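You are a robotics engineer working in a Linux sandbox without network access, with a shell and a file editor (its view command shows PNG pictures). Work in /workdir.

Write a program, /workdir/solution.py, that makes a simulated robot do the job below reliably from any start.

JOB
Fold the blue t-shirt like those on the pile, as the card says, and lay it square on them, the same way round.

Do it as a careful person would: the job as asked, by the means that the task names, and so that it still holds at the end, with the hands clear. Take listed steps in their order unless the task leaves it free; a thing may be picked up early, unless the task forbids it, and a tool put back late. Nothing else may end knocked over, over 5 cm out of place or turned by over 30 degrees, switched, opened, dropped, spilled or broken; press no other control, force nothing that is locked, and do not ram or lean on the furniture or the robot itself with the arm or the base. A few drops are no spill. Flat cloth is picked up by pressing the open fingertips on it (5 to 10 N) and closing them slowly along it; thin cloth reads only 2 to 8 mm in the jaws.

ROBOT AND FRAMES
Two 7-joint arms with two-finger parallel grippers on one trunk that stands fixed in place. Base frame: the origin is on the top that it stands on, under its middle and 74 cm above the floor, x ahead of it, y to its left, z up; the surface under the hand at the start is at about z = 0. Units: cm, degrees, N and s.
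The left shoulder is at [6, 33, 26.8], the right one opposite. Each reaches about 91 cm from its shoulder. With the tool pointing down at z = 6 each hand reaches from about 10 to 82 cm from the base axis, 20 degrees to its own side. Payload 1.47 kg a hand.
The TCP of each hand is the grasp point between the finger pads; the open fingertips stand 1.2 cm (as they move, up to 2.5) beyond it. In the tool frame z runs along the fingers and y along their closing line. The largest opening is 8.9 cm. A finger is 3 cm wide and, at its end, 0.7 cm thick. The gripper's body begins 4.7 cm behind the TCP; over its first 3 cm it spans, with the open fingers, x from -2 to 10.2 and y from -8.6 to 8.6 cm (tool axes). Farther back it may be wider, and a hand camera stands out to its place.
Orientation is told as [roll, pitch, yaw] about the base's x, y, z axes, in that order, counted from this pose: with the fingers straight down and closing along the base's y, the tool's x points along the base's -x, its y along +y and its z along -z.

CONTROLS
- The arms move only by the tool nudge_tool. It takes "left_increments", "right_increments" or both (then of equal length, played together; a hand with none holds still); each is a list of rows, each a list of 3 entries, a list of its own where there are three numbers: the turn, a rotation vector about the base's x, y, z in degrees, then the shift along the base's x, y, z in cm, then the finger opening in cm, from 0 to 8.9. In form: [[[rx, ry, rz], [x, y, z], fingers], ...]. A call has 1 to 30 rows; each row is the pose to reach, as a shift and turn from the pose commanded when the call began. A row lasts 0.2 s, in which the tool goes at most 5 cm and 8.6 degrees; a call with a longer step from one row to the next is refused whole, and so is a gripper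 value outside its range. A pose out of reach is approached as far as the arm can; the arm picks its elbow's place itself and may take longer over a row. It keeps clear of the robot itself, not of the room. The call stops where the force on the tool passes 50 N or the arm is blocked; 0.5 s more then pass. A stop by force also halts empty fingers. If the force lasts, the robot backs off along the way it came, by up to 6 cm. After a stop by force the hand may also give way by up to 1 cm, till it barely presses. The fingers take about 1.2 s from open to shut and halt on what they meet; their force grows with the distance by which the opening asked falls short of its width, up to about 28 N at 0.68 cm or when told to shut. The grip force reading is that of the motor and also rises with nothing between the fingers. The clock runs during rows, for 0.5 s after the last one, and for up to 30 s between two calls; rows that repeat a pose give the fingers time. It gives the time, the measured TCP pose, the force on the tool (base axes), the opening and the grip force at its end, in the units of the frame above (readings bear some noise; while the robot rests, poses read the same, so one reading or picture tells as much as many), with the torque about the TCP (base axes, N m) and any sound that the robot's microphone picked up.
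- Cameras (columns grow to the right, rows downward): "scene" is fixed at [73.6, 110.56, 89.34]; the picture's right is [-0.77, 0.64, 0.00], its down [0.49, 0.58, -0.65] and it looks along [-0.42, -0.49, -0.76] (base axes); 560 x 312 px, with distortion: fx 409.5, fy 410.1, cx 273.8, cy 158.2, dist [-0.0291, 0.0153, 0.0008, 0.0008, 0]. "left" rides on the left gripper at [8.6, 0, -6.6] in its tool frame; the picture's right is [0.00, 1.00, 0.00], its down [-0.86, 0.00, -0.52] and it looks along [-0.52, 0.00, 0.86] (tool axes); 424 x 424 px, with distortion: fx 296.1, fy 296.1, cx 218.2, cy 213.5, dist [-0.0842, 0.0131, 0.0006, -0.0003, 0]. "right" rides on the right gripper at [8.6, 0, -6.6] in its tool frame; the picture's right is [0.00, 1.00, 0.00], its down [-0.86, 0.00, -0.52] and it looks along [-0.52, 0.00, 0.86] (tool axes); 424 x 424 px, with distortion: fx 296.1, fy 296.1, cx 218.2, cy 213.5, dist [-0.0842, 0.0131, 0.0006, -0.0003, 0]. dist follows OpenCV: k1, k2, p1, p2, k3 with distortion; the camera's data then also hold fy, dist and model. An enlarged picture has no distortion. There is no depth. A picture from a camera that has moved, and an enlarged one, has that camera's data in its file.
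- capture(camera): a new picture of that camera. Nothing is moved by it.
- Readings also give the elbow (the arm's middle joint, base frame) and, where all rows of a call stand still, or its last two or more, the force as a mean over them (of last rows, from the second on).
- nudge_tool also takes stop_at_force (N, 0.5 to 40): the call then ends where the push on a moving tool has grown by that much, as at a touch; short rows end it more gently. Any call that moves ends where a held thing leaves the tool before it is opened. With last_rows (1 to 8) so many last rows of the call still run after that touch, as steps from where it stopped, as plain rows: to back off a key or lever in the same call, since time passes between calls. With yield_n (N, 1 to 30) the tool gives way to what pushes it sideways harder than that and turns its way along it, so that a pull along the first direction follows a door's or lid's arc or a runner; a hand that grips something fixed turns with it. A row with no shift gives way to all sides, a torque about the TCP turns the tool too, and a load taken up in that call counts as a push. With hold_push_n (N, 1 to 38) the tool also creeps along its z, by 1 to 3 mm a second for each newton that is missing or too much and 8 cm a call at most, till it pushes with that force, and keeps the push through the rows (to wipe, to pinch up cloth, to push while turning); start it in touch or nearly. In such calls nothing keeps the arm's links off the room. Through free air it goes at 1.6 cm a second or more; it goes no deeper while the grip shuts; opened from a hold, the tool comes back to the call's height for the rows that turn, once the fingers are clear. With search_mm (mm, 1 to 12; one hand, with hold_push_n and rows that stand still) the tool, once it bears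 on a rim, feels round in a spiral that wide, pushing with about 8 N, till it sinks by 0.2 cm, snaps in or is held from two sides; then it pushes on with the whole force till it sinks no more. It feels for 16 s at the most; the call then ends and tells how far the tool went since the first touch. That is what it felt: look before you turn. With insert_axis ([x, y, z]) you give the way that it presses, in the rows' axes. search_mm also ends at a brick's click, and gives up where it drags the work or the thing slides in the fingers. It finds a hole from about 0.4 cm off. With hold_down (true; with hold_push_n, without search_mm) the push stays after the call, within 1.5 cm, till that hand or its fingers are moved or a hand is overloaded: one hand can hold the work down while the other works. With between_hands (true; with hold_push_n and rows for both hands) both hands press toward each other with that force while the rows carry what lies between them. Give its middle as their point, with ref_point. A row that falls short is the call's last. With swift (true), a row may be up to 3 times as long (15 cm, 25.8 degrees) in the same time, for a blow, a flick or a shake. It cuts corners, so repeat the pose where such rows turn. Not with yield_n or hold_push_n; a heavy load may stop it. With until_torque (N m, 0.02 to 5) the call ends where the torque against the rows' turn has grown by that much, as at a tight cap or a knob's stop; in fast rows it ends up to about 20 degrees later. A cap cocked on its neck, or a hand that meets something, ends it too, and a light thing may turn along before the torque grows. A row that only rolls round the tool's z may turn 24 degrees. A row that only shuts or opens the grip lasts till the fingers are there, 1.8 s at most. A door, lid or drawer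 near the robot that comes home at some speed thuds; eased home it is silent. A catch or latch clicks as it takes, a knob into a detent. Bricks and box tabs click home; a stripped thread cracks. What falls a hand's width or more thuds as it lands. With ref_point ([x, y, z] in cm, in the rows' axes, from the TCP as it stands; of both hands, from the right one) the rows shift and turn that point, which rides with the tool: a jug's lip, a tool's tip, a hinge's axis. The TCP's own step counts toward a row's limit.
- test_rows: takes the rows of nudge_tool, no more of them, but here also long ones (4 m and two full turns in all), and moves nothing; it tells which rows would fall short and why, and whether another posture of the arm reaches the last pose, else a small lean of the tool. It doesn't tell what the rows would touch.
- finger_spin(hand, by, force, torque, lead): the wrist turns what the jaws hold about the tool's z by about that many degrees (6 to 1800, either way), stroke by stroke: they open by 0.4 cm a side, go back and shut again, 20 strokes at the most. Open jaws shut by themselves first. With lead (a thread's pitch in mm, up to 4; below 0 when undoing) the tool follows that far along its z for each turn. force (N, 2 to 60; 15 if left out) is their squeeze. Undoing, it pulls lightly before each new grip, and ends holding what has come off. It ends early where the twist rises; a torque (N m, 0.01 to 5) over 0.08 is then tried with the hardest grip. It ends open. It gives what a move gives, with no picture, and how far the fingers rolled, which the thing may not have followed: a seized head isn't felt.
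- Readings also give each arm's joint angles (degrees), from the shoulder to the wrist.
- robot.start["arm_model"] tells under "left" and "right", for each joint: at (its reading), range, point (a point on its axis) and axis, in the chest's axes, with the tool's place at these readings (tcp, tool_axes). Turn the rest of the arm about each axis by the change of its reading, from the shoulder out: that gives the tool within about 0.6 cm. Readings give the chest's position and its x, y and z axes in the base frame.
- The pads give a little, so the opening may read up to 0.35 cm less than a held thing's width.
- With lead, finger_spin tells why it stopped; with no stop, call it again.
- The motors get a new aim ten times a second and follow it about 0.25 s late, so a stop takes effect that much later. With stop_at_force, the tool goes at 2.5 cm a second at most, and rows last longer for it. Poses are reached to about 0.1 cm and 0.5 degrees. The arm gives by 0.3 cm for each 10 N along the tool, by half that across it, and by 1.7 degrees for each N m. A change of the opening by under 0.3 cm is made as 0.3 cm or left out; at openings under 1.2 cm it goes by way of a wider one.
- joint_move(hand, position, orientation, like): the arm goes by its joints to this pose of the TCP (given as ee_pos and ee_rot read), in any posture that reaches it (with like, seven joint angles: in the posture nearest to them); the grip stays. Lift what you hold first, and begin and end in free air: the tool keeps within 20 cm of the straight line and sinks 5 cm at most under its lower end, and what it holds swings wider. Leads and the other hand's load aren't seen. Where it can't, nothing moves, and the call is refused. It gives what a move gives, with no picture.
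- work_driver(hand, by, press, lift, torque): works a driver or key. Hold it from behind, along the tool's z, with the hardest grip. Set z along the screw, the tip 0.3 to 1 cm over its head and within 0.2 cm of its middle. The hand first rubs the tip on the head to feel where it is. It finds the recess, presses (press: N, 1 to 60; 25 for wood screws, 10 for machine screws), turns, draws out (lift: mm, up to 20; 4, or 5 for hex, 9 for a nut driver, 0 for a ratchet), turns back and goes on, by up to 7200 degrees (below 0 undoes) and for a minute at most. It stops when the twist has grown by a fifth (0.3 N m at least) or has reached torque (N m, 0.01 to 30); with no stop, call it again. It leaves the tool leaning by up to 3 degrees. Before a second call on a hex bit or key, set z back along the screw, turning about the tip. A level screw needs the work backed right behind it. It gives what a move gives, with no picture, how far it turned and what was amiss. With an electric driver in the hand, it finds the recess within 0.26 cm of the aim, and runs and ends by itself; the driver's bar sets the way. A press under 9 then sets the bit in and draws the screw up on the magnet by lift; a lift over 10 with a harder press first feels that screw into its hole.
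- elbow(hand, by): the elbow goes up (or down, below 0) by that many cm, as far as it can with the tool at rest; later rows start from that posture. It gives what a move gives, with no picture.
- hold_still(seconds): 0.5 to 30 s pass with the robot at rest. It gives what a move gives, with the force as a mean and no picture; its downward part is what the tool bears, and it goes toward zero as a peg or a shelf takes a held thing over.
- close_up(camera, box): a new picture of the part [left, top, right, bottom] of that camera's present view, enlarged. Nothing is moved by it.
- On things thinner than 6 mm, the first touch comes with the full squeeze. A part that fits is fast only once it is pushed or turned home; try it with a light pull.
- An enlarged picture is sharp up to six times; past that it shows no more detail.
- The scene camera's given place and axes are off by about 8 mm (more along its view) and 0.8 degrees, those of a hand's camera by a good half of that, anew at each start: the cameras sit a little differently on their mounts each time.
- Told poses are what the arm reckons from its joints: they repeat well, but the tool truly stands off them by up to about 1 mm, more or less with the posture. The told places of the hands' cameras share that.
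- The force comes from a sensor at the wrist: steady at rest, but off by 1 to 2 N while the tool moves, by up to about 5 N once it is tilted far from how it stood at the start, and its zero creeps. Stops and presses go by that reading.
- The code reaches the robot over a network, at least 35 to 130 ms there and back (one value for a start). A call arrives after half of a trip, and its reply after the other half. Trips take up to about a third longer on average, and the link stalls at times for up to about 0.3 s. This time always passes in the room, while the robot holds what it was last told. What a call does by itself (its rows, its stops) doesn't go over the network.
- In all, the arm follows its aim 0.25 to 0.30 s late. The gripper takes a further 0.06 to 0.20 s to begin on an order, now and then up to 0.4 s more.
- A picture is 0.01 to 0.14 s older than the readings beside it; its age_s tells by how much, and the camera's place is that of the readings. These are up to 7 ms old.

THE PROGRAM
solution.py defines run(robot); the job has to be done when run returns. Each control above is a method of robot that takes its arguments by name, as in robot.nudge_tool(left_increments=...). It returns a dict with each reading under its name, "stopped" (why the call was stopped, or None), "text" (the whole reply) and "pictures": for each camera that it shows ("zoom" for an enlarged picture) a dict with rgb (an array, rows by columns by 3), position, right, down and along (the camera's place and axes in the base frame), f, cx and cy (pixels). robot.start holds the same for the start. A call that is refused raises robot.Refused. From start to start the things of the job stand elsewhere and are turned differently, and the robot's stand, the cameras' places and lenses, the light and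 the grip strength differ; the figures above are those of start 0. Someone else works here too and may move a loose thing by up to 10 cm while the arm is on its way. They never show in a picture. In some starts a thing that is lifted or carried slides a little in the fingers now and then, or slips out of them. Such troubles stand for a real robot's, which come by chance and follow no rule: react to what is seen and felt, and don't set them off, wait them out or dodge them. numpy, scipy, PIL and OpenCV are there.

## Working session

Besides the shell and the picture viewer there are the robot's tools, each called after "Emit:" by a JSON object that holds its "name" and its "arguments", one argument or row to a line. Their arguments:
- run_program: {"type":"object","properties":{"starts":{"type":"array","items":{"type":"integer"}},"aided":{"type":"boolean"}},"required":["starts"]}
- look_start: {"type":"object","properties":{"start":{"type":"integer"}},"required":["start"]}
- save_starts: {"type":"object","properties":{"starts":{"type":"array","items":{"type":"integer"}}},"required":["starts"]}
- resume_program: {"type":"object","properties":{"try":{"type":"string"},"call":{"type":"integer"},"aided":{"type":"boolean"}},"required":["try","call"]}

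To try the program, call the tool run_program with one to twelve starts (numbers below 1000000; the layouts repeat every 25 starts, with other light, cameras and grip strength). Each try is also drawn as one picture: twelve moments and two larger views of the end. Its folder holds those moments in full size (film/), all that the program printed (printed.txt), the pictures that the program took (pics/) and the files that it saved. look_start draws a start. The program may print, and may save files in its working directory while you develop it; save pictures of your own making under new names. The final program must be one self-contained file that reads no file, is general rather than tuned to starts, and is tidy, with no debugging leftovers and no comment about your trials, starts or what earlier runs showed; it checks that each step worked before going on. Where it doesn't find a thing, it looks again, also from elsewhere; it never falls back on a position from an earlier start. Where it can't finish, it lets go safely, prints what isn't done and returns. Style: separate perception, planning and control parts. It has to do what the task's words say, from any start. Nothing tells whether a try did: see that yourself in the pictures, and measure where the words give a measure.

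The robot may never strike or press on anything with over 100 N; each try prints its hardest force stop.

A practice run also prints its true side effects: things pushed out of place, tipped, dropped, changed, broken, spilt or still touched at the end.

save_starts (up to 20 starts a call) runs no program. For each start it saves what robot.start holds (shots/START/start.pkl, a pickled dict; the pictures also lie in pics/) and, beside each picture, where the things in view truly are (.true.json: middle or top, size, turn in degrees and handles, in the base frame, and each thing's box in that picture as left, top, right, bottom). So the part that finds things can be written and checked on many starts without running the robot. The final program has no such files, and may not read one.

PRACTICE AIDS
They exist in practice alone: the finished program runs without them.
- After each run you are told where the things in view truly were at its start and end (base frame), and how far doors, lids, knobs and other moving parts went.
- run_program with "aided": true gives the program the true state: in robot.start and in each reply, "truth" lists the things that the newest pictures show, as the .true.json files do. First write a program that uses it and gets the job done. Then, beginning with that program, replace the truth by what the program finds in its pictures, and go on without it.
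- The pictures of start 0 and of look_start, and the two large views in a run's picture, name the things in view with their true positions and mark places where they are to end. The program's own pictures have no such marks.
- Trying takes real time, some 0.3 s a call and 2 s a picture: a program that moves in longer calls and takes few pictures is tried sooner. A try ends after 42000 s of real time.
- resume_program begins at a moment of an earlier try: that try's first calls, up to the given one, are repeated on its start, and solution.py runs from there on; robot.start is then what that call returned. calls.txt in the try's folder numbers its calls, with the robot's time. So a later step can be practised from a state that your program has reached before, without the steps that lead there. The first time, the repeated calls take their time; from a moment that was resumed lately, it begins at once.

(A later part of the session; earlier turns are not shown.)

```bash
cd /workdir && wc -l src/*.py dev/*.py && cat src/a_base.py
```

```text
   229 src/a_base.py
   138 src/b_sight.py
   185 src/c_plan.py
   167 src/d_control.py
   386 src/e_job.py
     9 dev/bb.py
    76 dev/dbg.py
    12 dev/e1.py
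    11 dev/e2.py
    30 dev/e3.py
    38 dev/e4.py
    60 dev/e5.py
    38 dev/e6.py
    58 dev/e7.py
    13 dev/f1.py
    32 dev/g1.py
     8 dev/g2.py
    37 dev/geo.py
    21 dev/hv.py
    34 dev/job0.py
    25 dev/lay25.py
    25 dev/lib.py
    88 dev/lib0.py
    36 dev/mock.py
    12 dev/mont.py
    17 dev/p1.py
    17 dev/rect.py
    10 dev/sc.py
     8 dev/sn.py
     7 dev/t1.py
    15 dev/t2.py
    17 dev/tops.py
    15 dev/tv.py
  1874 total
import numpy as np
import cv2
from scipy import ndimage, optimize
from scipy.spatial.transform import Rotation

HANDS = ("left", "right")
UP = np.array([0.0, 0.0, 1.0])
PILE_TOP = 3.9
PILE_HALF = np.array([18.3, 14.3])
PRINT_ON_PILE = np.array([2.1, -0.3])

# The open shirt: x across it from its middle line, y from the collar to the hem.
SLEEVE_TIP = np.array([35.5, 14.5])
HEM_CORNER = np.array([21.3, 63.0])
SHOULDER_LINE = np.array([[0, 2.0], [7.6, 0.3], [9.0, 1.5], [13.7, 3.3], [19.0, 5.5], SLEEVE_TIP])
SIDE_SEAM = np.array([[23.0, 27.0], HEM_CORNER])
FOLD_HALF = 14.0
FOLD_TRAVEL = 58.0
SLEEVE_GRIP = np.array([33.8, 14.9])
HEM_GRIP = np.array([20.0, 61.7])

WIDE = 8.9
TIME_LIMIT = 700.0
BED_LENGTH = 82.5
TAIL_DRAG = np.array([3.0, -30.0])


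class Trouble(Exception):
    """A step did not work."""


def unit(v):
    v = np.asarray(v, float)
    return v / (np.linalg.norm(v) + 1e-9)


def distance(a, b):
    return float(np.linalg.norm(np.asarray(a) - b))


def heading(degrees):
    return np.array([np.cos(np.radians(degrees)), np.sin(np.radians(degrees))])


def bearing(v):
    return float(np.degrees(np.arctan2(v[1], v[0])))


def wrap(degrees, period=360.0):
    return (degrees + period / 2) % period - period / 2


def at(xy, z):
    return np.array([xy[0], xy[1], z], float)


def spin(degrees):
    return Rotation.from_euler("z", degrees, degrees=True)


class Placement:
    """A place and a turn in the table's plane."""

    def __init__(self, origin, angle):
        self.origin = np.asarray(origin, float)
        self.angle = float(angle)
        self.axes = np.array([heading(angle), heading(angle + 90)])

    def outer(self, points):
        return np.asarray(points, float) @ self.axes + self.origin

    def inner(self, points):
        return (np.asarray(points, float) - self.origin) @ self.axes.T

    def turned(self, degrees):
        return Placement(self.origin, self.angle + degrees)

    def toward(self, goal, share):
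        return Placement(self.origin + share * (goal.origin - self.origin),
                         self.angle + share * wrap(goal.angle - self.angle))


# ---------------------------------------------------------------- perception

class Picture:
    """A camera picture with its geometry, turned into the working frame.

    The bias is how far the camera sees things shifted, toward the picture's top and left."""

    def __init__(self, data, to_frame, bias=(0.0, 0.0)):
        self.rgb = np.ascontiguousarray(data["rgb"])
        self.position = to_frame.apply(np.array(data["position"], float))
        self.axes = to_frame.apply(np.array([data["right"], data["down"], data["along"]], float))
        self.position -= spin(bearing(self.axes[0]) + 90).apply(at(bias, 0))
        self.focal = np.array([data["f"], data.get("fy", data["f"])], float)
        self.centre = np.array([data["cx"], data["cy"]], float)
        self.dist = np.array(data.get("dist", np.zeros(5)), float)

    def project(self, points):
        seen = (np.asarray(points, float) - self.position) @ self.axes.T
        depth = np.maximum(seen[..., 2], 1e-3)
        x, y = seen[..., 0] / depth, seen[..., 1] / depth
        r2 = np.minimum(x * x + y * y, 2.0)
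        k1, k2, p1, p2, k3 = self.dist
        gain = 1 + r2 * (k1 + r2 * (k2 + r2 * k3))
        bent = np.stack([x * gain + 2 * p1 * x * y + p2 * (r2 + 2 * x * x),
                         y * gain + p1 * (r2 + 2 * y * y) + 2 * p2 * x * y], -1)
        return np.where((r2 < 2.0)[..., None], bent * self.focal + self.centre, -1e4)

    def colours(self, points):
        """Colours at a grid of points; black where the picture does not show them."""
        pixels = self.project(points).astype(np.float32)
        return cv2.remap(self.rgb, pixels[..., 0], pixels[..., 1], cv2.INTER_LINEAR).astype(np.float32)


def lattice(x_range, y_range, step):
    xs, ys = np.arange(*x_range, step), np.arange(*y_range, step)
    return np.stack(np.meshgrid(xs, ys, indexing="ij"), -1)


def raised(xy, z):
    return np.concatenate([xy, np.broadcast_to(z, xy.shape[:-1])[..., None]], -1)


def blueness(rgb):
    return (rgb[..., 2] - rgb[..., 0]) / (rgb[..., 2] + rgb[..., 0] + 12.0)


def is_blue(rgb):
    return blueness(rgb) > 0.19


def is_yellow(rgb):
    return (blueness(rgb) < -0.3) & (rgb[..., 1] > 0.65 * rgb[..., 0])


def robust_line(t, values, tolerance=0.4, steepest=0.3):
    """Slope, offset and inlier count of the line that most of the samples lie on."""
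    t, values = np.asarray(t, float), np.asarray(values, float)
    if len(t) < 8:
        return 0.0, 0.0, 0
    picks = np.linspace(0, len(t) - 1, min(len(t), 16)).astype(int)
    best = np.zeros(len(t), bool)
    for i in picks:
        for j in picks[picks > i]:
            slope = (values[j] - values[i]) / (t[j] - t[i] + 1e-9)
            near = abs(values - values[i] - slope * (t - t[i])) < tolerance
            if abs(slope) < steepest and near.sum() > best.sum():
                best = near
    if best.sum() < 4:
        return 0.0, 0.0, 0
    slope, offset = np.polyfit(t[best], values[best], 1)
    return slope, offset, int(best.sum())


def find_prints(rgb, xy, step):
    """Chest prints in a top view: origin on the yellow sign, x toward the lettering under it."""
    blue = is_blue(rgb)
    labels, count = ndimage.label(ndimage.binary_closing(is_yellow(rgb), iterations=2))
    prints = []
    for index in range(1, count + 1):
        sign = labels == index
        if not 12 < sign.sum() * step ** 2 < 45:
            continue
        middle = xy[sign].mean(0)
        distance = np.linalg.norm(xy - middle, axis=-1)
        ring = (distance > 5) & (distance < 10)
        if blue[ring].mean() < 0.6:
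            continue
        cloth = np.median(rgb[ring & blue], axis=0)
        pale = (distance < 10.5) & (rgb[..., 0] > 1.6 * cloth[0]) & (rgb[..., 2] > 1.05 * cloth[2])
        if pale.sum() * step ** 2 < 8:
            continue
        letters = xy[pale]
        normal = np.linalg.eigh(np.cov(letters.T))[1][:, 0]
        prints.append(Placement(middle, bearing(normal * np.sign(normal @ (letters.mean(0) - middle)))))
    return prints


def side_of(picture, frame, outward, span, reach, height):
    """Turn and distance of a straight side of something blue, going outward from the frame's origin."""
    side = frame.turned(outward)
    grid = lattice(reach, span, 0.15)
    rgb = picture.colours(raised(side.outer(grid), height))
    bare = ~is_blue(rgb)
    first = bare.argmax(0)
    good = bare.any(0) & (first > 0)
    slope, offset, count = robust_line(grid[0, good, 1], grid[first[good], 0, 0], 0.3)
    return -np.degrees(np.arctan(slope)), offset, count / grid.shape[1]


def find_pile(picture, near=None):
    """The top shirt of the pile: origin in its middle, x from the collar to the fold."""
    xy = lattice((-20, 110), (-70, 110), 0.3) if near is None else near + lattice((-30, 30), (-50, 50), 0.3)
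    for mark in sorted(find_prints(picture.colours(raised(xy, PILE_TOP)), xy, 0.3), key=lambda m: -m.origin[1]):
        rough = Placement(mark.outer(-PRINT_ON_PILE), mark.angle)
        sides = [side_of(picture, rough, 90, (-14, 10), (10, 19), PILE_TOP),
                 side_of(picture, rough, -90, (-10, 14), (10, 19), PILE_TOP),
                 side_of(picture, rough, 0, (-11, 11), (13, 22), PILE_TOP)]
        turns = [turn for turn, _, share in sides if share > 0.5]
        if len(turns) >= 2:
            mark = Placement(mark.origin, mark.angle + np.mean(turns))
            return Placement(mark.outer(-PRINT_ON_PILE), mark.angle)
    return None


def find_edge(picture, frame, reach, span):
    """Where the pale table top ends in the frame's x direction: origin on that edge, x pointing off the table."""
    grid = lattice(reach, span, 0.25)
    rgb = picture.colours(raised(frame.outer(grid), 0.0))
    shown = ndimage.binary_erosion(rgb.sum(-1) > 0, iterations=9, border_value=1)
    rgb = cv2.GaussianBlur(rgb, (0, 0), 1.0)
    light = rgb.sum(-1)
    usable = shown[4:-4] & (blueness(rgb[:-8]) < 0.1) & (blueness(rgb[8:]) < 0.25)
    drop = np.where(usable, (light[:-8] - light[8:]) / (light[:-8] + light[8:] + 1), 0) > 0.18
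    steep = np.where(drop & (np.cumsum(np.cumsum(drop, 0) > 0, 0) < 10), light[3:-5] - light[5:-3], 0)
    good = steep.max(0) > 0
    slope, offset, count = robust_line(grid[0, good, 1], grid[steep.argmax(0)[good] + 4, 0, 0])
    if count < 50:
        return None
    return Placement(frame.outer([offset, 0]), frame.angle - np.degrees(np.arctan(slope)))


def free_run(picture, frame, reach):
    """How far the bare table top is seen to go on in the frame's x direction."""
    grid = lattice(reach, (-10, 10), 0.5)
    light = np.median(picture.colours(raised(frame.outer(grid), 0.0)).sum(-1), axis=1)
    beyond = np.append(light[:-1] < 0.78 * light[:4].mean(), True)
    return grid[beyond.argmax(), 0, 0]
```

```bash
cd /workdir && cat src/b_sight.py src/c_plan.py
```

```text
def disc(radius):
    return cv2.getStructuringElement(cv2.MORPH_ELLIPSE, (2 * radius + 1, 2 * radius + 1))


class TopView:
    """What a picture shows of a stretch of the table, as seen from straight above."""

    STEP = 0.25

    def __init__(self, picture, edge, stretch, height):
        self.xy = lattice((edge - 52, edge + 2), stretch, self.STEP)
        self.rgb = picture.colours(raised(self.xy, height))

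    def cloth(self):
        """The largest blue thing."""
        blue = ndimage.binary_opening(is_blue(self.rgb), disc(1))
        labels, count = ndimage.label(ndimage.binary_closing(blue | is_yellow(self.rgb), disc(2)))
        sizes = np.bincount(labels.ravel())[1:]
        if count == 0 or sizes.max() * self.STEP ** 2 < 100:
            raise Trouble("the shirt is not in view")
        return Outline(self, ndimage.binary_fill_holes(labels == 1 + sizes.argmax()))


class Outline:
    """The shape of the shirt on the table."""

    def __init__(self, view, mask):
        self.view, self.mask = view, mask
        self.points = view.xy[mask]
        self.depths = view.STEP * (ndimage.distance_transform_edt(mask) - ndimage.distance_transform_edt(~mask))

    def shows_print(self):
        return (is_yellow(self.view.rgb) & self.mask).sum() * self.view.STEP ** 2 > 4

    def depth(self, points):
        """How far points lie inside the outline; below zero outside."""
        index = (np.asarray(points, float) - self.view.xy[0, 0]) / self.view.STEP
        return ndimage.map_coordinates(self.depths, np.moveaxis(index, -1, 0), order=1, mode="nearest")

    def corners(self, radius=4.5):
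        """Points of the outline that stick out."""
        contours = cv2.findContours(self.mask.astype(np.uint8), cv2.RETR_EXTERNAL, cv2.CHAIN_APPROX_NONE)[0]
        columns, rows = max(contours, key=len)[:, 0].T
        window = disc(int(radius / self.view.STEP)).astype(np.float32)
        fills = cv2.filter2D(self.mask.astype(np.float32), -1, window / window.sum(),
                             borderType=cv2.BORDER_CONSTANT)[rows, columns]
        found = []
        for index in np.argsort(fills):
            point = self.view.xy[rows[index], columns[index]]
            if found and fills[index] > 0.42:
                break
            if all(np.linalg.norm(point - other.origin) > radius for other in found):
                behind = self.points[np.linalg.norm(self.points - point, axis=1) < radius].mean(0)
                found.append(Corner(point, bearing(point - behind), 360 * fills[index]))
        return found

    def reach(self, frame, outward, span):
        """For lines side by side, how far the shirt reaches from the frame's origin in that direction."""
        grid = lattice((-10, 75), span, 0.25)
        inside = self.depth(frame.turned(outward).outer(grid)) > 0
        return grid[0, :, 1], np.where(inside, grid[..., 0], grid[0, 0, 0]).max(0)

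    def side(self, frame, outward, span):
        """The straight side in that direction: origin on it, x pointing away from the shirt."""
        slope, offset, count = robust_line(*self.reach(frame, outward, span), tolerance=0.8)
        if count == 0:
            raise Trouble("the shirt has no straight side there")
        looking = frame.turned(outward)
        return Placement(looking.outer([offset, 0]), looking.angle - np.degrees(np.arctan(slope)))


class Corner(Placement):
    """A corner of the shirt's outline, with x pointing outward; its width is an angle."""

    def __init__(self, origin, angle, width):
        super().__init__(origin, angle)
        self.width = width


def along(line, spacing=1.0):
    lengths = np.concatenate([[0], np.cumsum(np.linalg.norm(np.diff(line, axis=0), axis=1))])
    steps = np.arange(0, lengths[-1], spacing)
    return np.stack([np.interp(steps, lengths, line[:, 0]), np.interp(steps, lengths, line[:, 1])], -1)


def find_hem(outline, beyond):
    """The two corners of a straight side as long as the hem that lies along the table, past that x."""
    corners = [corner for corner in outline.corners() if corner.origin[0] > beyond]
    pairs = [(a, b) for a in corners for b in corners
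             if 38.5 < distance(a.origin, b.origin) < 52 and abs(bearing(b.origin - a.origin) - 90) < 25
             and abs(outline.depth(along(np.array([a.origin, b.origin])))).max() < 3.5]
    return min(pairs, key=lambda pair: pair[0].width + pair[1].width, default=None)


def fit_open_shirt(outline, guess, edge):
    """Place of the spread shirt by its shoulders, outer side and hem, and by how much it misses that shape."""
    marks = np.concatenate([along(SHOULDER_LINE[:3])[::-1] * [-1, 1], along(SHOULDER_LINE), along(SIDE_SEAM)[5:],
                            along(np.array([HEM_CORNER, [-5, HEM_CORNER[1]]]))])

    def misses(pose):
        points = Placement(pose[:2], pose[2]).outer(marks)
        return outline.depth(points) * np.clip((edge - 1.5 - points[:, 0]) / 2, 0, 1)

    first = np.array([*guess.origin, guess.angle])
    fit = optimize.least_squares(lambda pose: np.append(misses(pose), 0.15 * (pose - first)), first,
                                 loss="soft_l1", diff_step=1e-3).x
    return Placement(fit[:2], fit[2]), float(abs(ndimage.median_filter(misses(fit), 5)).max())


def fit_strip(outline, guess):
    """The shirt with its inner side folded in: origin at the collar, on the middle line of the finished fold."""
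    fold = outline.side(guess, 180, (-56, -9))
    strip = Placement(fold.outer([-FOLD_HALF, 0]), wrap(fold.angle - 180))
    collar = np.percentile(outline.reach(strip, -90, (-10, 10))[1], 92)
    return Placement(strip.outer([0, -collar]), strip.angle)


class Parcel(Placement):
    """The folded shirt: origin in its middle, x from the collar to the fold."""

    def __init__(self, outline, rough_angle):
        rough = Placement(outline.points.mean(0), rough_angle)
        turns = [outline.side(rough, outward, (-9, 9)).angle - outward for outward in (0, 90, -90)]
        frame = Placement(rough.origin, np.mean(turns))
        low, high = np.percentile(frame.inner(outline.points), [0.2, 99.8], axis=0)
        super().__init__(frame.outer((low + high) / 2), frame.angle)
        self.size = high - low
        self.outline = outline


def find_parcel(outline):
    view = outline.view
    marks = [mark for mark in find_prints(view.rgb, view.xy, view.STEP) if outline.depth([mark.origin])[0] > 5]
    if not marks:
        raise Trouble("the folded shirt does not show its front")
    return Parcel(outline, marks[0].angle)


# ------------------------------------------------------------------ planning

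class Aim:
    """Where a hand's shut fingertips go. Yaw is the side that its camera stands out to;
    lean points to where the wrist stands and is as long as the tilt in degrees."""

    FIELDS = ("tip", "yaw", "opening", "lean")

    def __init__(self, tip=None, yaw=None, opening=None, lean=None):
        self.tip = None if tip is None else np.asarray(tip, float)
        self.lean = None if lean is None else np.zeros(2) + lean
        self.yaw, self.opening = yaw, opening

    def after(self, last):
        return Aim(*[getattr(last if getattr(self, name) is None else self, name) for name in self.FIELDS])

    def toward(self, other, share):
        return Aim(*[(1 - share) * getattr(self, name) + share * getattr(other, name) for name in self.FIELDS])


def both(left, right, **pace):
    return {"left": left, "right": right, **pace}


def other(hand):
    return HANDS[1 - HANDS.index(hand)]


def excess(amount):
    return max(0.0, float(amount))


class Site:
    """The table, with x toward its front edge and y along that edge toward the pile and on to the table's end."""

    def __init__(self, edge, end, pile, shoulders):
        self.edge, self.end = edge, end
        self.home = self.pile = pile
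        self.shoulders = {hand: shoulders[hand][:2] for hand in HANDS}
        self.mast = -0.25 * (self.shoulders["left"] + self.shoulders["right"])
        self.bed = self.plan_bed()
        self.parking = self.plan_parking()
        self.clearing = self.plan_clearing()
        self.loading, self.stand = self.plan_loading()

    def crowding(self, hand, xy):
        """By how much a hand there lacks room from the robot itself."""
        limits = ((self.shoulders[hand], 21.0), (self.shoulders[other(hand)], 15.0), (self.mast, 12.0))
        return sum(excess(limit - distance(xy, centre)) for centre, limit in limits)

    def rubbing(self, line):
        """By how much cloth along that line lacks room from the robot's feet."""
        return sum(excess(9.0 - np.linalg.norm(along(line) - foot, axis=1).min())
                   for foot in (self.mast, *self.shoulders.values()))

    def plan_bed(self):
        """Where the open shirt lies: along the table's edge, the collar away from the pile."""
        def cost(bed):
            spots = (("right", (-17, 14)), ("right", (12, 0)), ("left", (-15, 62)), ("left", (-12, 2)))
            rubbing = self.rubbing(bed.outer([[-FOLD_HALF, 2], [-FOLD_HALF, HEM_CORNER[1]]]))
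            return (3 * sum(self.crowding(hand, bed.outer(spot)) for hand, spot in spots) + 8 * rubbing
                    + 0.1 * abs(bed.origin[1] + BED_LENGTH - self.home.origin[1]) + 0.3 * bed.origin[0])

        return min((Placement([self.edge - inset, y], 0) for inset in (22, 23, 24)
                    for y in np.arange(-30.0, min(10.0, self.end - BED_LENGTH - 3))), key=cost)

    def plan_parking(self):
        """Where the pile waits while the shirt needs the room."""
        clear = self.bed.origin[1] + BED_LENGTH
        if self.home.origin[1] > clear - 1:
            return self.home
        return Placement([self.home.origin[0] + 0.7, min(clear + 3, self.end - 3)], 0)

    def plan_clearing(self):
        """Where the shirt is lifted by the right hand and its tail is within the left one's reach."""
        def cost(spot):
            return (self.crowding("left", spot - [10, 0]) + self.crowding("right", spot + TAIL_DRAG)
                    + excess(distance(spot, self.shoulders["right"]) - 66) + excess(spot[1] - self.bed.origin[1] - 48)
                    + 0.1 * abs(spot[1] - self.bed.origin[1] - 37))

        return min((np.array([self.edge - 20, y]) for y in range(-10, 60)), key=cost)

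    def plan_loading(self):
        """Where the pile is within reach of both hands, and where the folded shirt lies beside it."""
        def cost(places):
            pile, stand = places
            stretch = distance(pile.outer(PILE_HALF * [0.9, -0.9]), self.shoulders["right"])
            moved = distance(pile.origin, self.home.origin)
            rubbing = sum(self.rubbing(place.outer([[-18.5, -13], [-18.5, 13]])) for place in places)
            crowding = (self.crowding("right", stand.outer([16, -12])) + self.crowding("left", stand.outer([-6, 13]))
                        + self.crowding("left", pile.outer([-6, 13])))
            return (excess(stretch - 76) + 4 * (rubbing + crowding) + 3 * (moved > 0) + 0.1 * moved
                    + 0.3 * (pile.origin[0] - self.home.origin[0]) + 0.05 * distance(pile.origin, stand.origin))

        piles = [Placement(self.home.origin + [x, y], self.home.angle) for x in (0, 3) for y in range(-40, 8, 2)]
        return min(((pile, Placement([self.edge - 22, pile.origin[1] - gap], 0))
                    for pile in piles for gap in (35, 39, 43)), key=cost)

    @property
    def pile_start(self):
        return self.pile.outer(PILE_HALF * [[1, -1], [-1, -1]])[:, 1].min()

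    def floor(self, xy):
        """The highest thing that fingers can meet there."""
        return PILE_TOP if (abs(self.pile.inner(xy[:2])) - PILE_HALF).max() < 2.0 else 0.0

    def above(self, xy, height):
        return at(xy, self.floor(xy) + height)

    def rest(self, hand):
        """Where a hand waits, out of the other's way."""
        offset, height = ([22, 42], 46) if hand == "left" else ([31, 4], 35)
        return Aim(at(self.shoulders[hand] + offset, height), 45, WIDE, 0)

    @staticmethod
    def lookout(xy, height, yaw=0.0):
        """Where the left hand's camera looks down on that spot."""
        return Aim(at(xy, height), yaw, WIDE, -18 * heading(yaw))

    def overview(self):
        return self.lookout([self.edge - 22, self.bed.origin[1] + 34], 58)

    def grip(self, hand, xy, closing, opening=3.5):
        """A pinch on the table with the fingers closing along that bearing and the camera away from the arm."""
        xy = np.array([min(xy[0], self.edge - 2.8), xy[1]])
        outward = bearing(xy - self.shoulders[hand]) - (20 if hand == "right" else 0)
        return Aim(self.above(xy, 0), outward + wrap(closing + 90 - outward, 180), opening, 0)

    def corner_grip(self, hand, corner, closing=None):
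        return self.grip(hand, corner.outer([-1.9, 0]), corner.angle if closing is None else closing, 4.0)


def loose_end(outline, site):
    """The corner of a heap that most clearly is an end of the shirt."""
    return min(outline.corners(3.0), key=lambda corner: corner.width + 90 * (corner.origin[0] > site.edge - 1))


def tail_end(outline):
    """The corner that trailed last; of two that lie about as far, the one farther in on the table."""
    corners = outline.corners()
    farthest = max(corners, key=lambda corner: corner.origin[1])
    rivals = [corner for corner in corners if corner.origin[1] > farthest.origin[1] - 9 and corner.width < 135]
    return min(rivals + [farthest], key=lambda corner: corner.origin[0])


def laying_path(site, span):
    """Held by a sleeve and the hem corner below it, the shirt is tilted so that its shoulders fall open,
    and is then drawn onto the table over the edge."""
    sleeve, hem = site.bed.outer([[-18, SLEEVE_GRIP[1]], [-14.5, HEM_GRIP[1]]])

    def hanging(x, z, rise, **pace):
        return both(Aim([x, sleeve[1] + np.sqrt(span ** 2 - rise ** 2), z], 90, lean=0),
                    Aim([x, sleeve[1], z + rise], 90, lean=0), **pace)

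    hem[1] = sleeve[1] + np.sqrt(span ** 2 - 17 ** 2)
    return [hanging(site.edge + 8, 56, -18), {"rows": 3}, hanging(site.edge + 8, 26, 4), hanging(site.edge + 4, 8, 11),
            both(Aim(at(hem, 8), lean=[12, 0]), Aim(at(sleeve, 27)), speed=15)]


def turning_over(strip, spots):
    """Arcs over the outer fold line. Each spot tells where the held point would lie in the open shirt."""
    path = []
    for angle in (50, 90, 130, 180):
        station = {"speed": 15.0, "rows": 3}
        for hand, (across, down) in spots.items():
            flap = (across - FOLD_HALF - 0.7) * heading(angle)
            station[hand] = Aim(at(strip.outer([FOLD_HALF + flap[0], down]), max(2.2, 0.9 * flap[1] + 0.7)))
        path.append(station)
    return path


def folding_line(site, strip, middle, half):
    """Where the shoulders are drawn back to, to straighten the shirt before they are carried over."""
    hem = strip.outer([0, HEM_CORNER[1] - 5])

    def cost(line):
        spots = {"left": line.outer([-half, 2]), "right": line.outer([half, 0])}
        crowding = sum(site.crowding(hand, spot) for hand, spot in spots.items())
        overlap = excess(line.outer([0, FOLD_TRAVEL + 9])[1] - site.pile_start)
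        return 4 * crowding + overlap + 0.3 * distance(line.origin, middle)

    origins = [middle + [x, y] @ strip.axes for x in range(0, 4) for y in range(-14, -4)]
    return min((Placement(origin, bearing(hem - origin) - 90) for origin in origins), key=cost)
```

```bash
cd /workdir && cat src/d_control.py
```

```text
# ------------------------------------------------------------------- control

class Arms:
    """Both arms, moved by their fingertips in the working frame."""

    FINGER = 2.5
    HAND_LENGTH = 27.2
    WRIST_OFFSET = 7.6
    WRIST_RANGE = (19.0, 62.5)
    TRUNK_CLEARANCE = 15.0

    def __init__(self, robot):
        self.robot = robot
        self.state = robot.start
        self.model = robot.start["arm_model"]
        self.aims = {}
        self.camera_bias = {}
        self.set_frame(0.0)

    def set_frame(self, angle):
        for aim in self.aims.values():
            aim.tip = spin(self.angle - angle).apply(aim.tip)
            aim.lean = spin(self.angle - angle).apply(at(aim.lean, 0))[:2]
            aim.yaw += self.angle - angle
        self.angle = angle
        self.to_base = spin(angle)
        chest = np.array(self.state["chest position"])
        self.shoulders = {hand: spin(-angle).apply(chest + self.model[hand]["point"][0]) for hand in HANDS}

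    def call(self, name, **arguments):
        try:
            reply = getattr(self.robot, name)(**arguments)
        except self.robot.Refused as refusal:
            raise Trouble(f"{name} was refused: {refusal}")
        if "left_ee_pos" in reply:
            self.state = reply
        return reply

    def picture(self, camera):
        data = self.call("capture", camera=camera)["pictures"][camera]
        return Picture(data, self.to_base.inv(), self.camera_bias.get(camera, (0.0, 0.0)))

    def measured(self, hand):
        return (np.array(self.state[hand + "_ee_pos"], float),
                Rotation.from_euler("xyz", self.state[hand + "_ee_rot"], degrees=True))

    def tip(self, hand):
        position, turn = self.measured(hand)
        return self.to_base.inv().apply(position - self.FINGER * turn.apply(UP))

    def force(self, hand):
        return self.to_base.inv().apply(self.state[hand + "_wrist_force"])

    def holds(self, hand):
        return self.aims[hand].opening == 0 and self.state[hand + "_opening"] > 0.09

    def contorted(self, hand):
        angles = self.state[hand + "_joint angles"]
        return max(abs(angles[2]), abs(angles[4])) > 40

    def azimuth(self, hand, xy):
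        return bearing(self.to_base.apply(at(xy, 0) - self.shoulders[hand])) - self.angle

    def leaning(self, hand, aim):
        """The hand's turn: as asked, but leaning as far as the arm's reach and the trunk demand."""
        turn = Rotation.from_rotvec(np.cross(UP, at(aim.lean, 0)), degrees=True) * spin(aim.yaw + 180)
        ahead = at(heading(-self.angle), 0)
        crowding = np.clip((self.TRUNK_CLEARANCE - aim.tip @ ahead) / self.HAND_LENGTH, 0, 0.7)
        turn = Rotation.from_rotvec(np.cross(UP, ahead) * np.arcsin(crowding)) * turn
        offset = aim.tip - self.shoulders[hand]
        hinge = np.cross(unit(at(offset, 0)), UP)
        angles = np.radians(np.arange(-40, 110, 0.5))
        backs = Rotation.from_rotvec(angles[:, None] * hinge).apply(turn.apply(UP))
        wrists = offset + self.HAND_LENGTH * backs + self.WRIST_OFFSET * np.cross(hinge, backs)
        stretch = np.linalg.norm(wrists, axis=1)
        excess = np.maximum(0, np.maximum(self.WRIST_RANGE[0] - stretch, stretch - self.WRIST_RANGE[1]))
        excess += np.maximum(0, 12.0 - wrists @ unit(at(offset, 0)))
        return Rotation.from_rotvec(angles[np.argmin(excess + 5.0 * abs(angles))] * hinge) * turn

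    def levelled(self, hand, aim):
        """The aim, turned as little as it takes for both fingertips of a leaning hand to touch."""
        def cost(yaw):
            tilt = abs(self.leaning(hand, Aim(yaw=yaw).after(aim)).apply([0, 1, 0])[2])
            return 1000 * max(0.0, tilt - 0.1) + abs(yaw - aim.yaw)

        return Aim(yaw=min(aim.yaw + np.arange(-90, 91, 10), key=cost)).after(aim)

    def pose(self, hand, aim):
        turn = self.to_base * self.leaning(hand, aim)
        return self.to_base.apply(aim.tip) + self.FINGER * turn.apply(UP), turn

    def swing(self, hand, aim):
        """Take an empty hand there by its joints, elbow up and wrist in the middle of its range."""
        position, turn = self.pose(hand, aim)
        sense = np.sign(self.model[hand]["axis"][0][2])
        azimuth = self.azimuth(hand, aim.tip)
        like = [sense * (azimuth + self.angle), -15, 0, 90, 0, 80, sense * wrap(azimuth - aim.yaw)]
        self.call("joint_move", hand=hand, position=position.tolist(),
                  orientation=turn.as_euler("xyz", degrees=True).tolist(), like=[float(q) for q in like])
        self.aims[hand] = aim

    def relax(self, hand):
        """Bring the arm back to its usual posture, if it finds a way there."""
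        try:
            self.swing(hand, self.aims[hand])
        except Trouble:
            pass

    def leg(self, starts, goals, speed, least_rows):
        """Poses from the starts to the goals, one a row, within the limits of a row."""
        longest = max(np.linalg.norm(goals[hand].tip - starts[hand].tip) for hand in goals)
        count = max(least_rows, int(np.ceil(longest / (0.2 * speed))))

        def poses(share):
            aims = {hand: starts[hand].toward(goals[hand], share) for hand in goals}
            return {hand: (*self.pose(hand, aim), aim.opening) for hand, aim in aims.items()}

        rows, last = [], poses(0.0)
        for index in range(1, count + 1):
            following = poses(index / count)
            turns = {hand: (following[hand][1] * last[hand][1].inv()).as_rotvec() for hand in goals}
            parts = int(np.ceil(max(max(np.linalg.norm(following[hand][0] - last[hand][0]) / 4.8,
                                        np.degrees(np.linalg.norm(turns[hand])) / 8.0, 0.1) for hand in goals)))
            for share in np.arange(1, parts + 1) / parts:
                rows.append({hand: ((1 - share) * last[hand][0] + share * following[hand][0],
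                                    Rotation.from_rotvec(share * turns[hand]) * last[hand][1],
                                    following[hand][2]) for hand in goals})
            last = following
        return rows

    def move(self, *stations, **options):
        """Go through the stations: dicts of an Aim for each hand that moves, with speed (cm/s) or rows."""
        hands = [hand for hand in HANDS if any(hand in station for station in stations)]
        aims, rows = {hand: self.aims[hand] for hand in hands}, []
        for station in stations:
            goals = {hand: station.get(hand, Aim()).after(aims[hand]) for hand in hands}
            rows += self.leg(aims, goals, station.get("speed", 22.0), station.get("rows", 1))
            aims = goals
        origins = {hand: self.measured(hand) for hand in hands}
        stopped = None
        while rows and not stopped:
            rows = self.lead_in(origins, rows[0]) + rows
            batch, rows = rows[:30], rows[30:]
            increments = {hand + "_increments": [
                [(row[hand][1] * origins[hand][1].inv()).as_rotvec(degrees=True).tolist(),
                 (row[hand][0] - origins[hand][0]).tolist(), float(np.clip(row[hand][2], 0, WIDE))]
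                for row in batch] for hand in hands}
            stopped = self.call("nudge_tool", **increments, **options)["stopped"]
            for hand in hands:
                on_track = distance(self.measured(hand)[0], batch[-1][hand][0]) < 0.8
                origins[hand] = batch[-1][hand][:2] if on_track else self.measured(hand)
        for hand in hands:
            astray = stopped or np.linalg.norm(self.tip(hand) - aims[hand].tip) > 1.5
            self.aims[hand] = Aim(self.tip(hand)).after(aims[hand]) if astray else aims[hand]
        return stopped

    @staticmethod
    def lead_in(origins, row):
        """Rows that bridge the gap if the hands stand too far from the first row."""
        turns = {hand: (row[hand][1] * turn.inv()).as_rotvec() for hand, (_, turn) in origins.items()}
        parts = int(np.ceil(max(max(np.linalg.norm(row[hand][0] - origins[hand][0]) / 4.98,
                                    np.degrees(np.linalg.norm(turns[hand])) / 8.55) for hand in origins)))
        return [{hand: (position + (row[hand][0] - position) * index / parts,
                        Rotation.from_rotvec(turns[hand] * index / parts) * turn, row[hand][2])
                 for hand, (position, turn) in origins.items()} for index in range(1, parts)]
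```

```bash
cd /workdir && sed -n 1,330p src/e_job.py
```

```text
class Job:
    """The steps of the job, each checked before the next."""

    def __init__(self, robot):
        self.arms = Arms(robot)
        self.site = None

    # -- looking

    def survey(self):
        """Find the pile, the table's edge and its end; two views of the pile tell how the camera sits."""
        arms = self.arms
        arms.swing("right", Aim([36, -40, 35], 0, WIDE, 0))
        for spot, yaw in (([37, 40], 15), ([25, 58], 15), ([45, 25], 0), ([40, 55], -30)):
            arms.swing("left", Aim(at(spot, 58), yaw, WIDE, -31 * heading(yaw)))
            pile = find_pile(arms.picture("left")) or find_pile(arms.picture("scene"))
            if pile is None:
                continue
            sightings = []
            for turn in (120, 0):
                self.go({"left": Site.lookout(pile.outer(PRINT_ON_PILE), 56, pile.angle + turn)})
                sightings.append(find_pile(arms.picture("left"), pile.origin))
            if all(sightings):
                shift = (sightings[0].origin - sightings[1].origin) @ pile.axes.T
                bias = np.linalg.solve(Placement([0, 0], 120).axes.T - np.eye(2), shift)
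                arms.camera_bias["left"] = bias * (np.linalg.norm(bias) < 2)
            picture = arms.picture("left")
            pile = find_pile(picture, pile.origin)
            edge = pile and find_edge(picture, pile, (17, 45), (-50, 25))
            if edge:
                break
        else:
            raise Trouble("the pile and the table's edge were not found")
        room = free_run(picture, Placement(pile.origin, edge.angle + 90), (21, 50))
        frame = Placement([0, 0], edge.angle)
        pile = Placement(frame.inner(pile.origin), pile.angle - edge.angle)
        arms.set_frame(edge.angle)
        self.site = Site(frame.inner(edge.origin)[0], pile.origin[1] + room, pile, arms.shoulders)

    def view_from(self, lookout):
        """A picture of the left hand's camera. The right hand makes way unless it holds the shirt."""
        arms = self.arms
        self.go({"left": lookout} if arms.holds("right") else both(lookout, self.site.rest("right")))
        for hand in HANDS:
            if arms.contorted(hand) and not arms.holds(hand):
                arms.relax(hand)
        return arms.picture("left")

    def look(self, height=0.5, lookout=None):
        """The shirt's outline on the bare table."""
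        site = self.site
        picture = self.view_from(lookout or site.overview())
        return TopView(picture, site.edge, (site.bed.origin[1] - 35, site.pile_start - 1), height).cloth()

    def look_at_pile(self, expected):
        for shift, height in ((0, 50), (-18, 58), (12, 58)):
            pile = find_pile(self.view_from(Site.lookout(expected + [0, shift], height)), expected)
            if pile:
                self.site.pile = pile
                return pile
        raise Trouble("the pile is not in view")

    # -- handling

    def go(self, *stations):
        stopped = self.arms.move(*stations)
        if stopped:
            raise Trouble(stopped)

    def carry(self, *stations):
        self.go(*stations)
        for hand in HANDS:
            if self.arms.aims[hand].opening == 0 and not self.arms.holds(hand):
                raise Trouble(f"the {hand} hand has no cloth in it")

    def touch(self, grips, force):
        arms = self.arms
        grips = {hand: arms.levelled(hand, grip) for hand, grip in grips.items()}
        self.go({hand: Aim(at(grip.tip, 14)).after(grip) for hand, grip in grips.items()},
                {hand: Aim(grip.tip + 2.2 * UP) for hand, grip in grips.items()})
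        for hand, grip in grips.items():
            if distance(arms.tip(hand)[:2], grip.tip[:2]) > 1.5:
                raise Trouble(f"the {hand} hand does not get there")
            arms.move({hand: Aim(at(grip.tip, -1.5)), "speed": 2.5}, stop_at_force=force)

    def pinch(self, grips):
        self.touch(grips, 5.0)
        self.carry({hand: Aim(self.arms.aims[hand].tip - 0.08 * UP) for hand in grips},
                   {hand: Aim(opening=0) for hand in grips})

    def release(self, wipes):
        """Let go, stroking the pinched edge flat on the way out."""
        ends = {hand: self.arms.aims[hand].tip + at(wipe, 0) for hand, wipe in wipes.items()}
        ends = {hand: at(end, max(end[2], self.site.floor(end) + 1.5)) for hand, end in ends.items()}
        self.go({hand: Aim(opening=2.5) for hand in ends},
                {**{hand: Aim(end) for hand, end in ends.items()}, "speed": 8.0},
                {hand: Aim(end + 12 * UP) for hand, end in ends.items()})

    def slide(self, hand, start, goal, spot, yaw):
        """Press two fingertips on that spot of a flat thing and slide it to its goal."""
        arms = self.arms
        self.touch({hand: Aim(self.site.above(start.outer(spot), 0), yaw, WIDE, 0)}, 3.5)
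        yaw, height = arms.aims[hand].yaw, arms.tip(hand)[2]
        places = [start.toward(goal, share) for share in (0.25, 0.5, 0.75, 1.0)]
        arms.move({hand: Aim(), "rows": 3},
                  *[{hand: Aim(at(place.outer(spot), height), yaw + place.angle - start.angle), "speed": 11.0}
                    for place in places], hold_push_n=7.0)
        self.go({hand: Aim(at(arms.tip(hand), 14))})

    def put_down(self):
        """Bring whatever the hands still hold over the bare table and let go of it there."""
        arms, site = self.arms, self.site
        holding = [hand for hand in HANDS if arms.holds(hand)]
        for hand in HANDS:
            if hand not in holding:
                arms.move({hand: Aim(opening=4.0)}, {hand: Aim(at(arms.tip(hand), max(arms.tip(hand)[2], 25)))},
                          {hand: site.rest(hand)})
        if holding:
            gaps = {"left": 14.0, "right": -14.0} if len(holding) == 2 else {holding[0]: 0.0}
            spots = {hand: site.clearing + [0, gap] for hand, gap in gaps.items()}
            arms.move({hand: Aim(at(arms.tip(hand), max(arms.tip(hand)[2], 30))) for hand in holding},
                      {hand: Aim(at(spot, 70), lean=0) for hand, spot in spots.items()},
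                      {hand: Aim(at(spot, 12)) for hand, spot in spots.items()})
            arms.move({hand: Aim(opening=5.0) for hand in holding},
                      {hand: Aim(at(spot, 30)) for hand, spot in spots.items()})

    # -- making room

    def slide_pile(self, goal):
        pile = self.look_at_pile(self.site.pile.origin)
        for _ in range(4):
            if distance(pile.origin, goal.origin) < 2.0:
                return
            self.slide("left", pile, goal, [-0.5, -3], pile.angle + 90)
            pile = self.look_at_pile(goal.origin)
        raise Trouble("the pile does not slide")

    def push_pile_home(self):
        """With the fingertips against the lowest shirt's side, so that the top one is left as it lies."""
        site = self.site
        for _ in range(4):
            shift = site.pile.inner(site.home.origin)
            if np.linalg.norm(shift) < 3.5:
                return
            behind = -np.sign(shift[1]) * site.pile.axes[1]
            start, end = site.pile.origin + 19 * behind, site.home.origin + 15 * behind
            self.go({"left": Aim(at(start, 16), site.pile.angle + 90, WIDE, 15 * behind)},
                    {"left": Aim(at(start, -0.5)), "speed": 12.0}, {"left": Aim(at(end, -0.5)), "speed": 8.0},
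                    {"left": Aim(at(end + 3 * behind, 0))}, {"left": Aim(at(end + 3 * behind, 14))})
            self.look_at_pile(site.home.origin)
        raise Trouble("the pile is not back in its place")

    # -- opening the heap

    def take_end(self, corner):
        """The right hand takes a corner; the left one fetches it first if it lies too far off."""
        site = self.site
        if distance(corner.origin, site.shoulders["right"]) > 82 or site.crowding("right", corner.origin) > 3:
            spot = np.array([site.edge - 18, site.clearing[1] - 12])
            self.go({"right": site.rest("right")})
            self.pinch({"left": site.corner_grip("left", corner)})
            self.carry({"left": Aim(at(corner.origin, 20))}, {"left": Aim(at(spot + [0, 8], 30))},
                       {"left": Aim(at(spot, 2))})
            self.release({"left": (0, -3)})
            corner = min(self.look().corners(), key=lambda found: distance(found.origin, spot))
        self.go({"left": site.rest("left")})
        self.pinch({"right": site.corner_grip("right", corner)})

    def take_tail(self):
        """The shirt hangs out from the right hand and trails on the table; the left takes its far end."""
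        site = self.site
        self.carry({"right": Aim(at((self.arms.tip("right")[:2] + site.clearing) / 2, 22))},
                   {"right": Aim(at(site.clearing, 80), 90, lean=0)}, {"rows": 4},
                   {"right": Aim(at(site.clearing + TAIL_DRAG, 48)), "speed": 18})
        self.pinch({"left": site.corner_grip("left", tail_end(self.look()))})

    def spread(self):
        """Raise both held points and draw them gently apart. Gives the length of cloth between them."""
        arms, site = self.arms, self.site
        middle = np.array([site.edge + 3, site.bed.origin[1] + 39])

        def apart(width, **pace):
            return both(Aim(at(middle + [0, width / 2], 56), 90, lean=0),
                        Aim(at(middle - [0, width / 2], 56), 90, lean=0), **pace)

        self.carry({hand: Aim(at(arms.tip(hand), max(arms.tip(hand)[2], 16))) for hand in HANDS},
                   apart(np.clip(distance(arms.tip("left"), arms.tip("right")), 40, 56)))
        arms.move(apart(80, speed=2.5), stop_at_force=2.0)
        if not all(arms.holds(hand) for hand in HANDS):
            raise Trouble("the shirt slipped out while it was spread")
        return distance(arms.tip("left"), arms.tip("right"))

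    def drape(self, span):
        """Lay what hangs between the hands on the table, its lowest part outermost; the left lets go."""
        site = self.site
        right = np.array([site.edge - 34, site.bed.origin[1] + 8])
        left = right + [0, span - 1.5]
        self.carry(both(Aim(at(left + [24, 0], 44)), Aim(at(right + [24, 0], 44))),
                   both(Aim(at(left, 32)), Aim(at(right, 32)), speed=16),
                   both(Aim(site.above(left, 6)), Aim(at(right, 8), lean=35 * unit(site.shoulders["right"] - right))))
        self.release({"left": (0, 0)})
        return (left + right) / 2

    def take_by_side(self):
        """From a corner in the right hand, regrip till it has a sleeve and the left the hem corner below it.

        Under both sleeves hangs the whole hem. Under a sleeve and the opposite hem corner hangs the other
        sleeve, nearer to that hem corner."""
        site = self.site
        self.take_tail()
        for _ in range(8):
            self.mind_time()
            span = self.spread()
            middle = self.drape(span)
            outline = self.look()
            hem = find_hem(outline, middle[0] + 12)
            if hem and span > 55:
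                self.pinch({"left": site.corner_grip("left", hem[0], 90)})
                return self.spread()
            lowest = max(outline.corners(), key=lambda corner: corner.origin[0] - 0.1 * corner.width)
            if lowest.origin[1] > middle[1] and span > 55:
                self.pinch({"left": site.corner_grip("left", lowest)})
            else:
                self.release({"right": (0, 0)})
                self.take_end(lowest)
                self.take_tail()
        raise Trouble("the shirt did not open")

    def lay_out(self, span):
        """Draw the shirt onto the table and fold the held hem corner in. The right hand keeps its sleeve."""
        bed = self.site.bed
        path = laying_path(self.site, min(span - 2.5, 49.5))
        down = bed.inner(path[-1]["left"].tip[:2])[1]
        self.carry(*path, {"rows": 2},
                   both(Aim(at(bed.outer([-14, down]), 5.5)), Aim(at(bed.outer([-16, SLEEVE_GRIP[1]]), 20)), speed=15),
                   both(Aim(at(bed.outer([-12, down]), 4.5)), Aim(at(bed.outer([-14, SLEEVE_GRIP[1]]), 18)), speed=12),
                   {"left": Aim(at(bed.outer([-8.5, down]), 1.8), lean=0), "speed": 12})
        self.release({"left": (3, 0)})
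        return self.look()

    def change_sleeves(self):
        """The shirt lies front up: draw its other sleeve onto the table and take that one."""
        tip = self.arms.aims["right"].tip + [4, 0, 0]
        self.carry(both(self.site.rest("left"), Aim(at(tip, 50))), {"right": Aim(at(tip, 8))})
        self.release({"right": (0, 0)})
        self.take_end(max(self.look().corners(), key=lambda corner: corner.origin @ [1, -0.3]))

    def open_out(self):
        """Bring the shirt to lie open, back up. Gives its place."""
        site = self.site
        heap = self.look().points.mean(0)
        self.take_end(loose_end(self.look(0.5, Site.lookout([site.edge - 22, heap[1]], 44)), site))
        while True:
            outline = self.lay_out(self.take_by_side())
            shirt, miss = fit_open_shirt(outline, site.bed, site.edge)
            if outline.shows_print():
                self.change_sleeves()
            elif miss < 4.0:
                return shirt
            else:
                self.go({"left": site.rest("left")})

    # -- folding

    def fold_inner_sleeve(self, shirt):
        self.carry({"right": Aim(at(shirt.outer([-4, SLEEVE_GRIP[1]]), 12)), "speed": 15},
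                   {"right": Aim(at(shirt.outer([SLEEVE_GRIP[0] - 2 * FOLD_HALF - 0.8, SLEEVE_GRIP[1]]), 2.5)),
                    "speed": 15})
        self.release({"right": 3 * shirt.axes[0]})

    def fold_outer_side(self):
        site = self.site
        outline = self.look()
        strip = fit_strip(outline, site.bed)
        hem = min(outline.corners(), key=lambda corner: distance(corner.origin, strip.outer(HEM_CORNER)))
        if distance(hem.origin, strip.outer(HEM_CORNER)) > 7:
            raise Trouble("the hem's outer corner does not lie open")
        sleeve = strip.outer([outline.reach(strip, 0, (11, 13))[1].min() - 2, 12])
        grips = {"left": site.grip("left", hem.origin - [1.6, 1.8] @ strip.axes, strip.angle),
                 "right": site.grip("right", sleeve, strip.angle)}
        self.pinch(grips)
        self.carry(*turning_over(strip, {hand: strip.inner(grip.tip[:2]) for hand, grip in grips.items()}))
        self.release({hand: -2 * strip.axes[0] for hand in HANDS})

    def fold_outer_sleeve(self):
        site = self.site
        outline = self.look()
        strip = fit_strip(outline, site.bed)
        points = strip.inner(outline.points)
        points = points[points[:, 1] < 22]
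        if points[:, 0].max() < FOLD_HALF + 2:
            return
        tip = points[points[:, 0] > points[:, 0].max() - 2.5].mean(0)
        self.pinch({"right": site.grip("right", strip.outer(tip), strip.angle)})
        self.carry(*turning_over(strip, {"right": SLEEVE_TIP - [2.5, 0]})[1:])
        self.release({"right": -3 * strip.axes[0]})

    def fold_across(self):
        """Carry the shoulders over to the hem, so that the hem ends up behind and the front on top."""
        site = self.site
        outline = self.look(1.0)
        strip = fit_strip(outline, site.bed)
        widths = outline.reach(strip, 0, (8, 57))[1] + FOLD_HALF
        if widths.max() > 33 or widths.min() < 23:
            raise Trouble("the sides are not folded in evenly")
        grips = {}
        for hand, outward, span in (("left", 180, (-9, -6)), ("right", 0, (6, 9))):
            across = (np.median(outline.reach(strip, outward, span)[1]) - 1.9) * heading(outward)[0]
            down = 1.2 - np.median(outline.reach(strip, -90, (across - 1, across + 1))[1])
            grips[hand] = Aim(at(strip.outer([across, down]), 0), strip.angle, 3.5, 0)
        middle = (grips["left"].tip + grips["right"].tip)[:2] / 2
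        half = distance(grips["left"].tip, grips["right"].tip) / 2 + 0.4
        line = folding_line(site, strip, middle, half)

        def held(travel, height, lean, speed=18.0):
            return both(*[Aim(at(line.outer([x, travel]), height), line.angle, lean=lean * line.axes[1])
                          for x in (-half, half)], speed=speed)

        self.pinch(grips)
        self.carry({hand: Aim(at(grip.tip, 4)) for hand, grip in grips.items()},
                   held(0, 6, 30, 12), held(0, 17, 45, 12))
        self.carry(held(12, 17, 65), held(FOLD_TRAVEL - 26, 17.5, 35), held(FOLD_TRAVEL - 8.5, 18.5, 25), {"rows": 2},
                   held(FOLD_TRAVEL - 2.5, 10, 25, 12), held(FOLD_TRAVEL, 2, 25, 12))
        self.release({hand: 5 * line.axes[1] for hand in HANDS})

    # -- putting it on the pile

    def turn_round(self):
```

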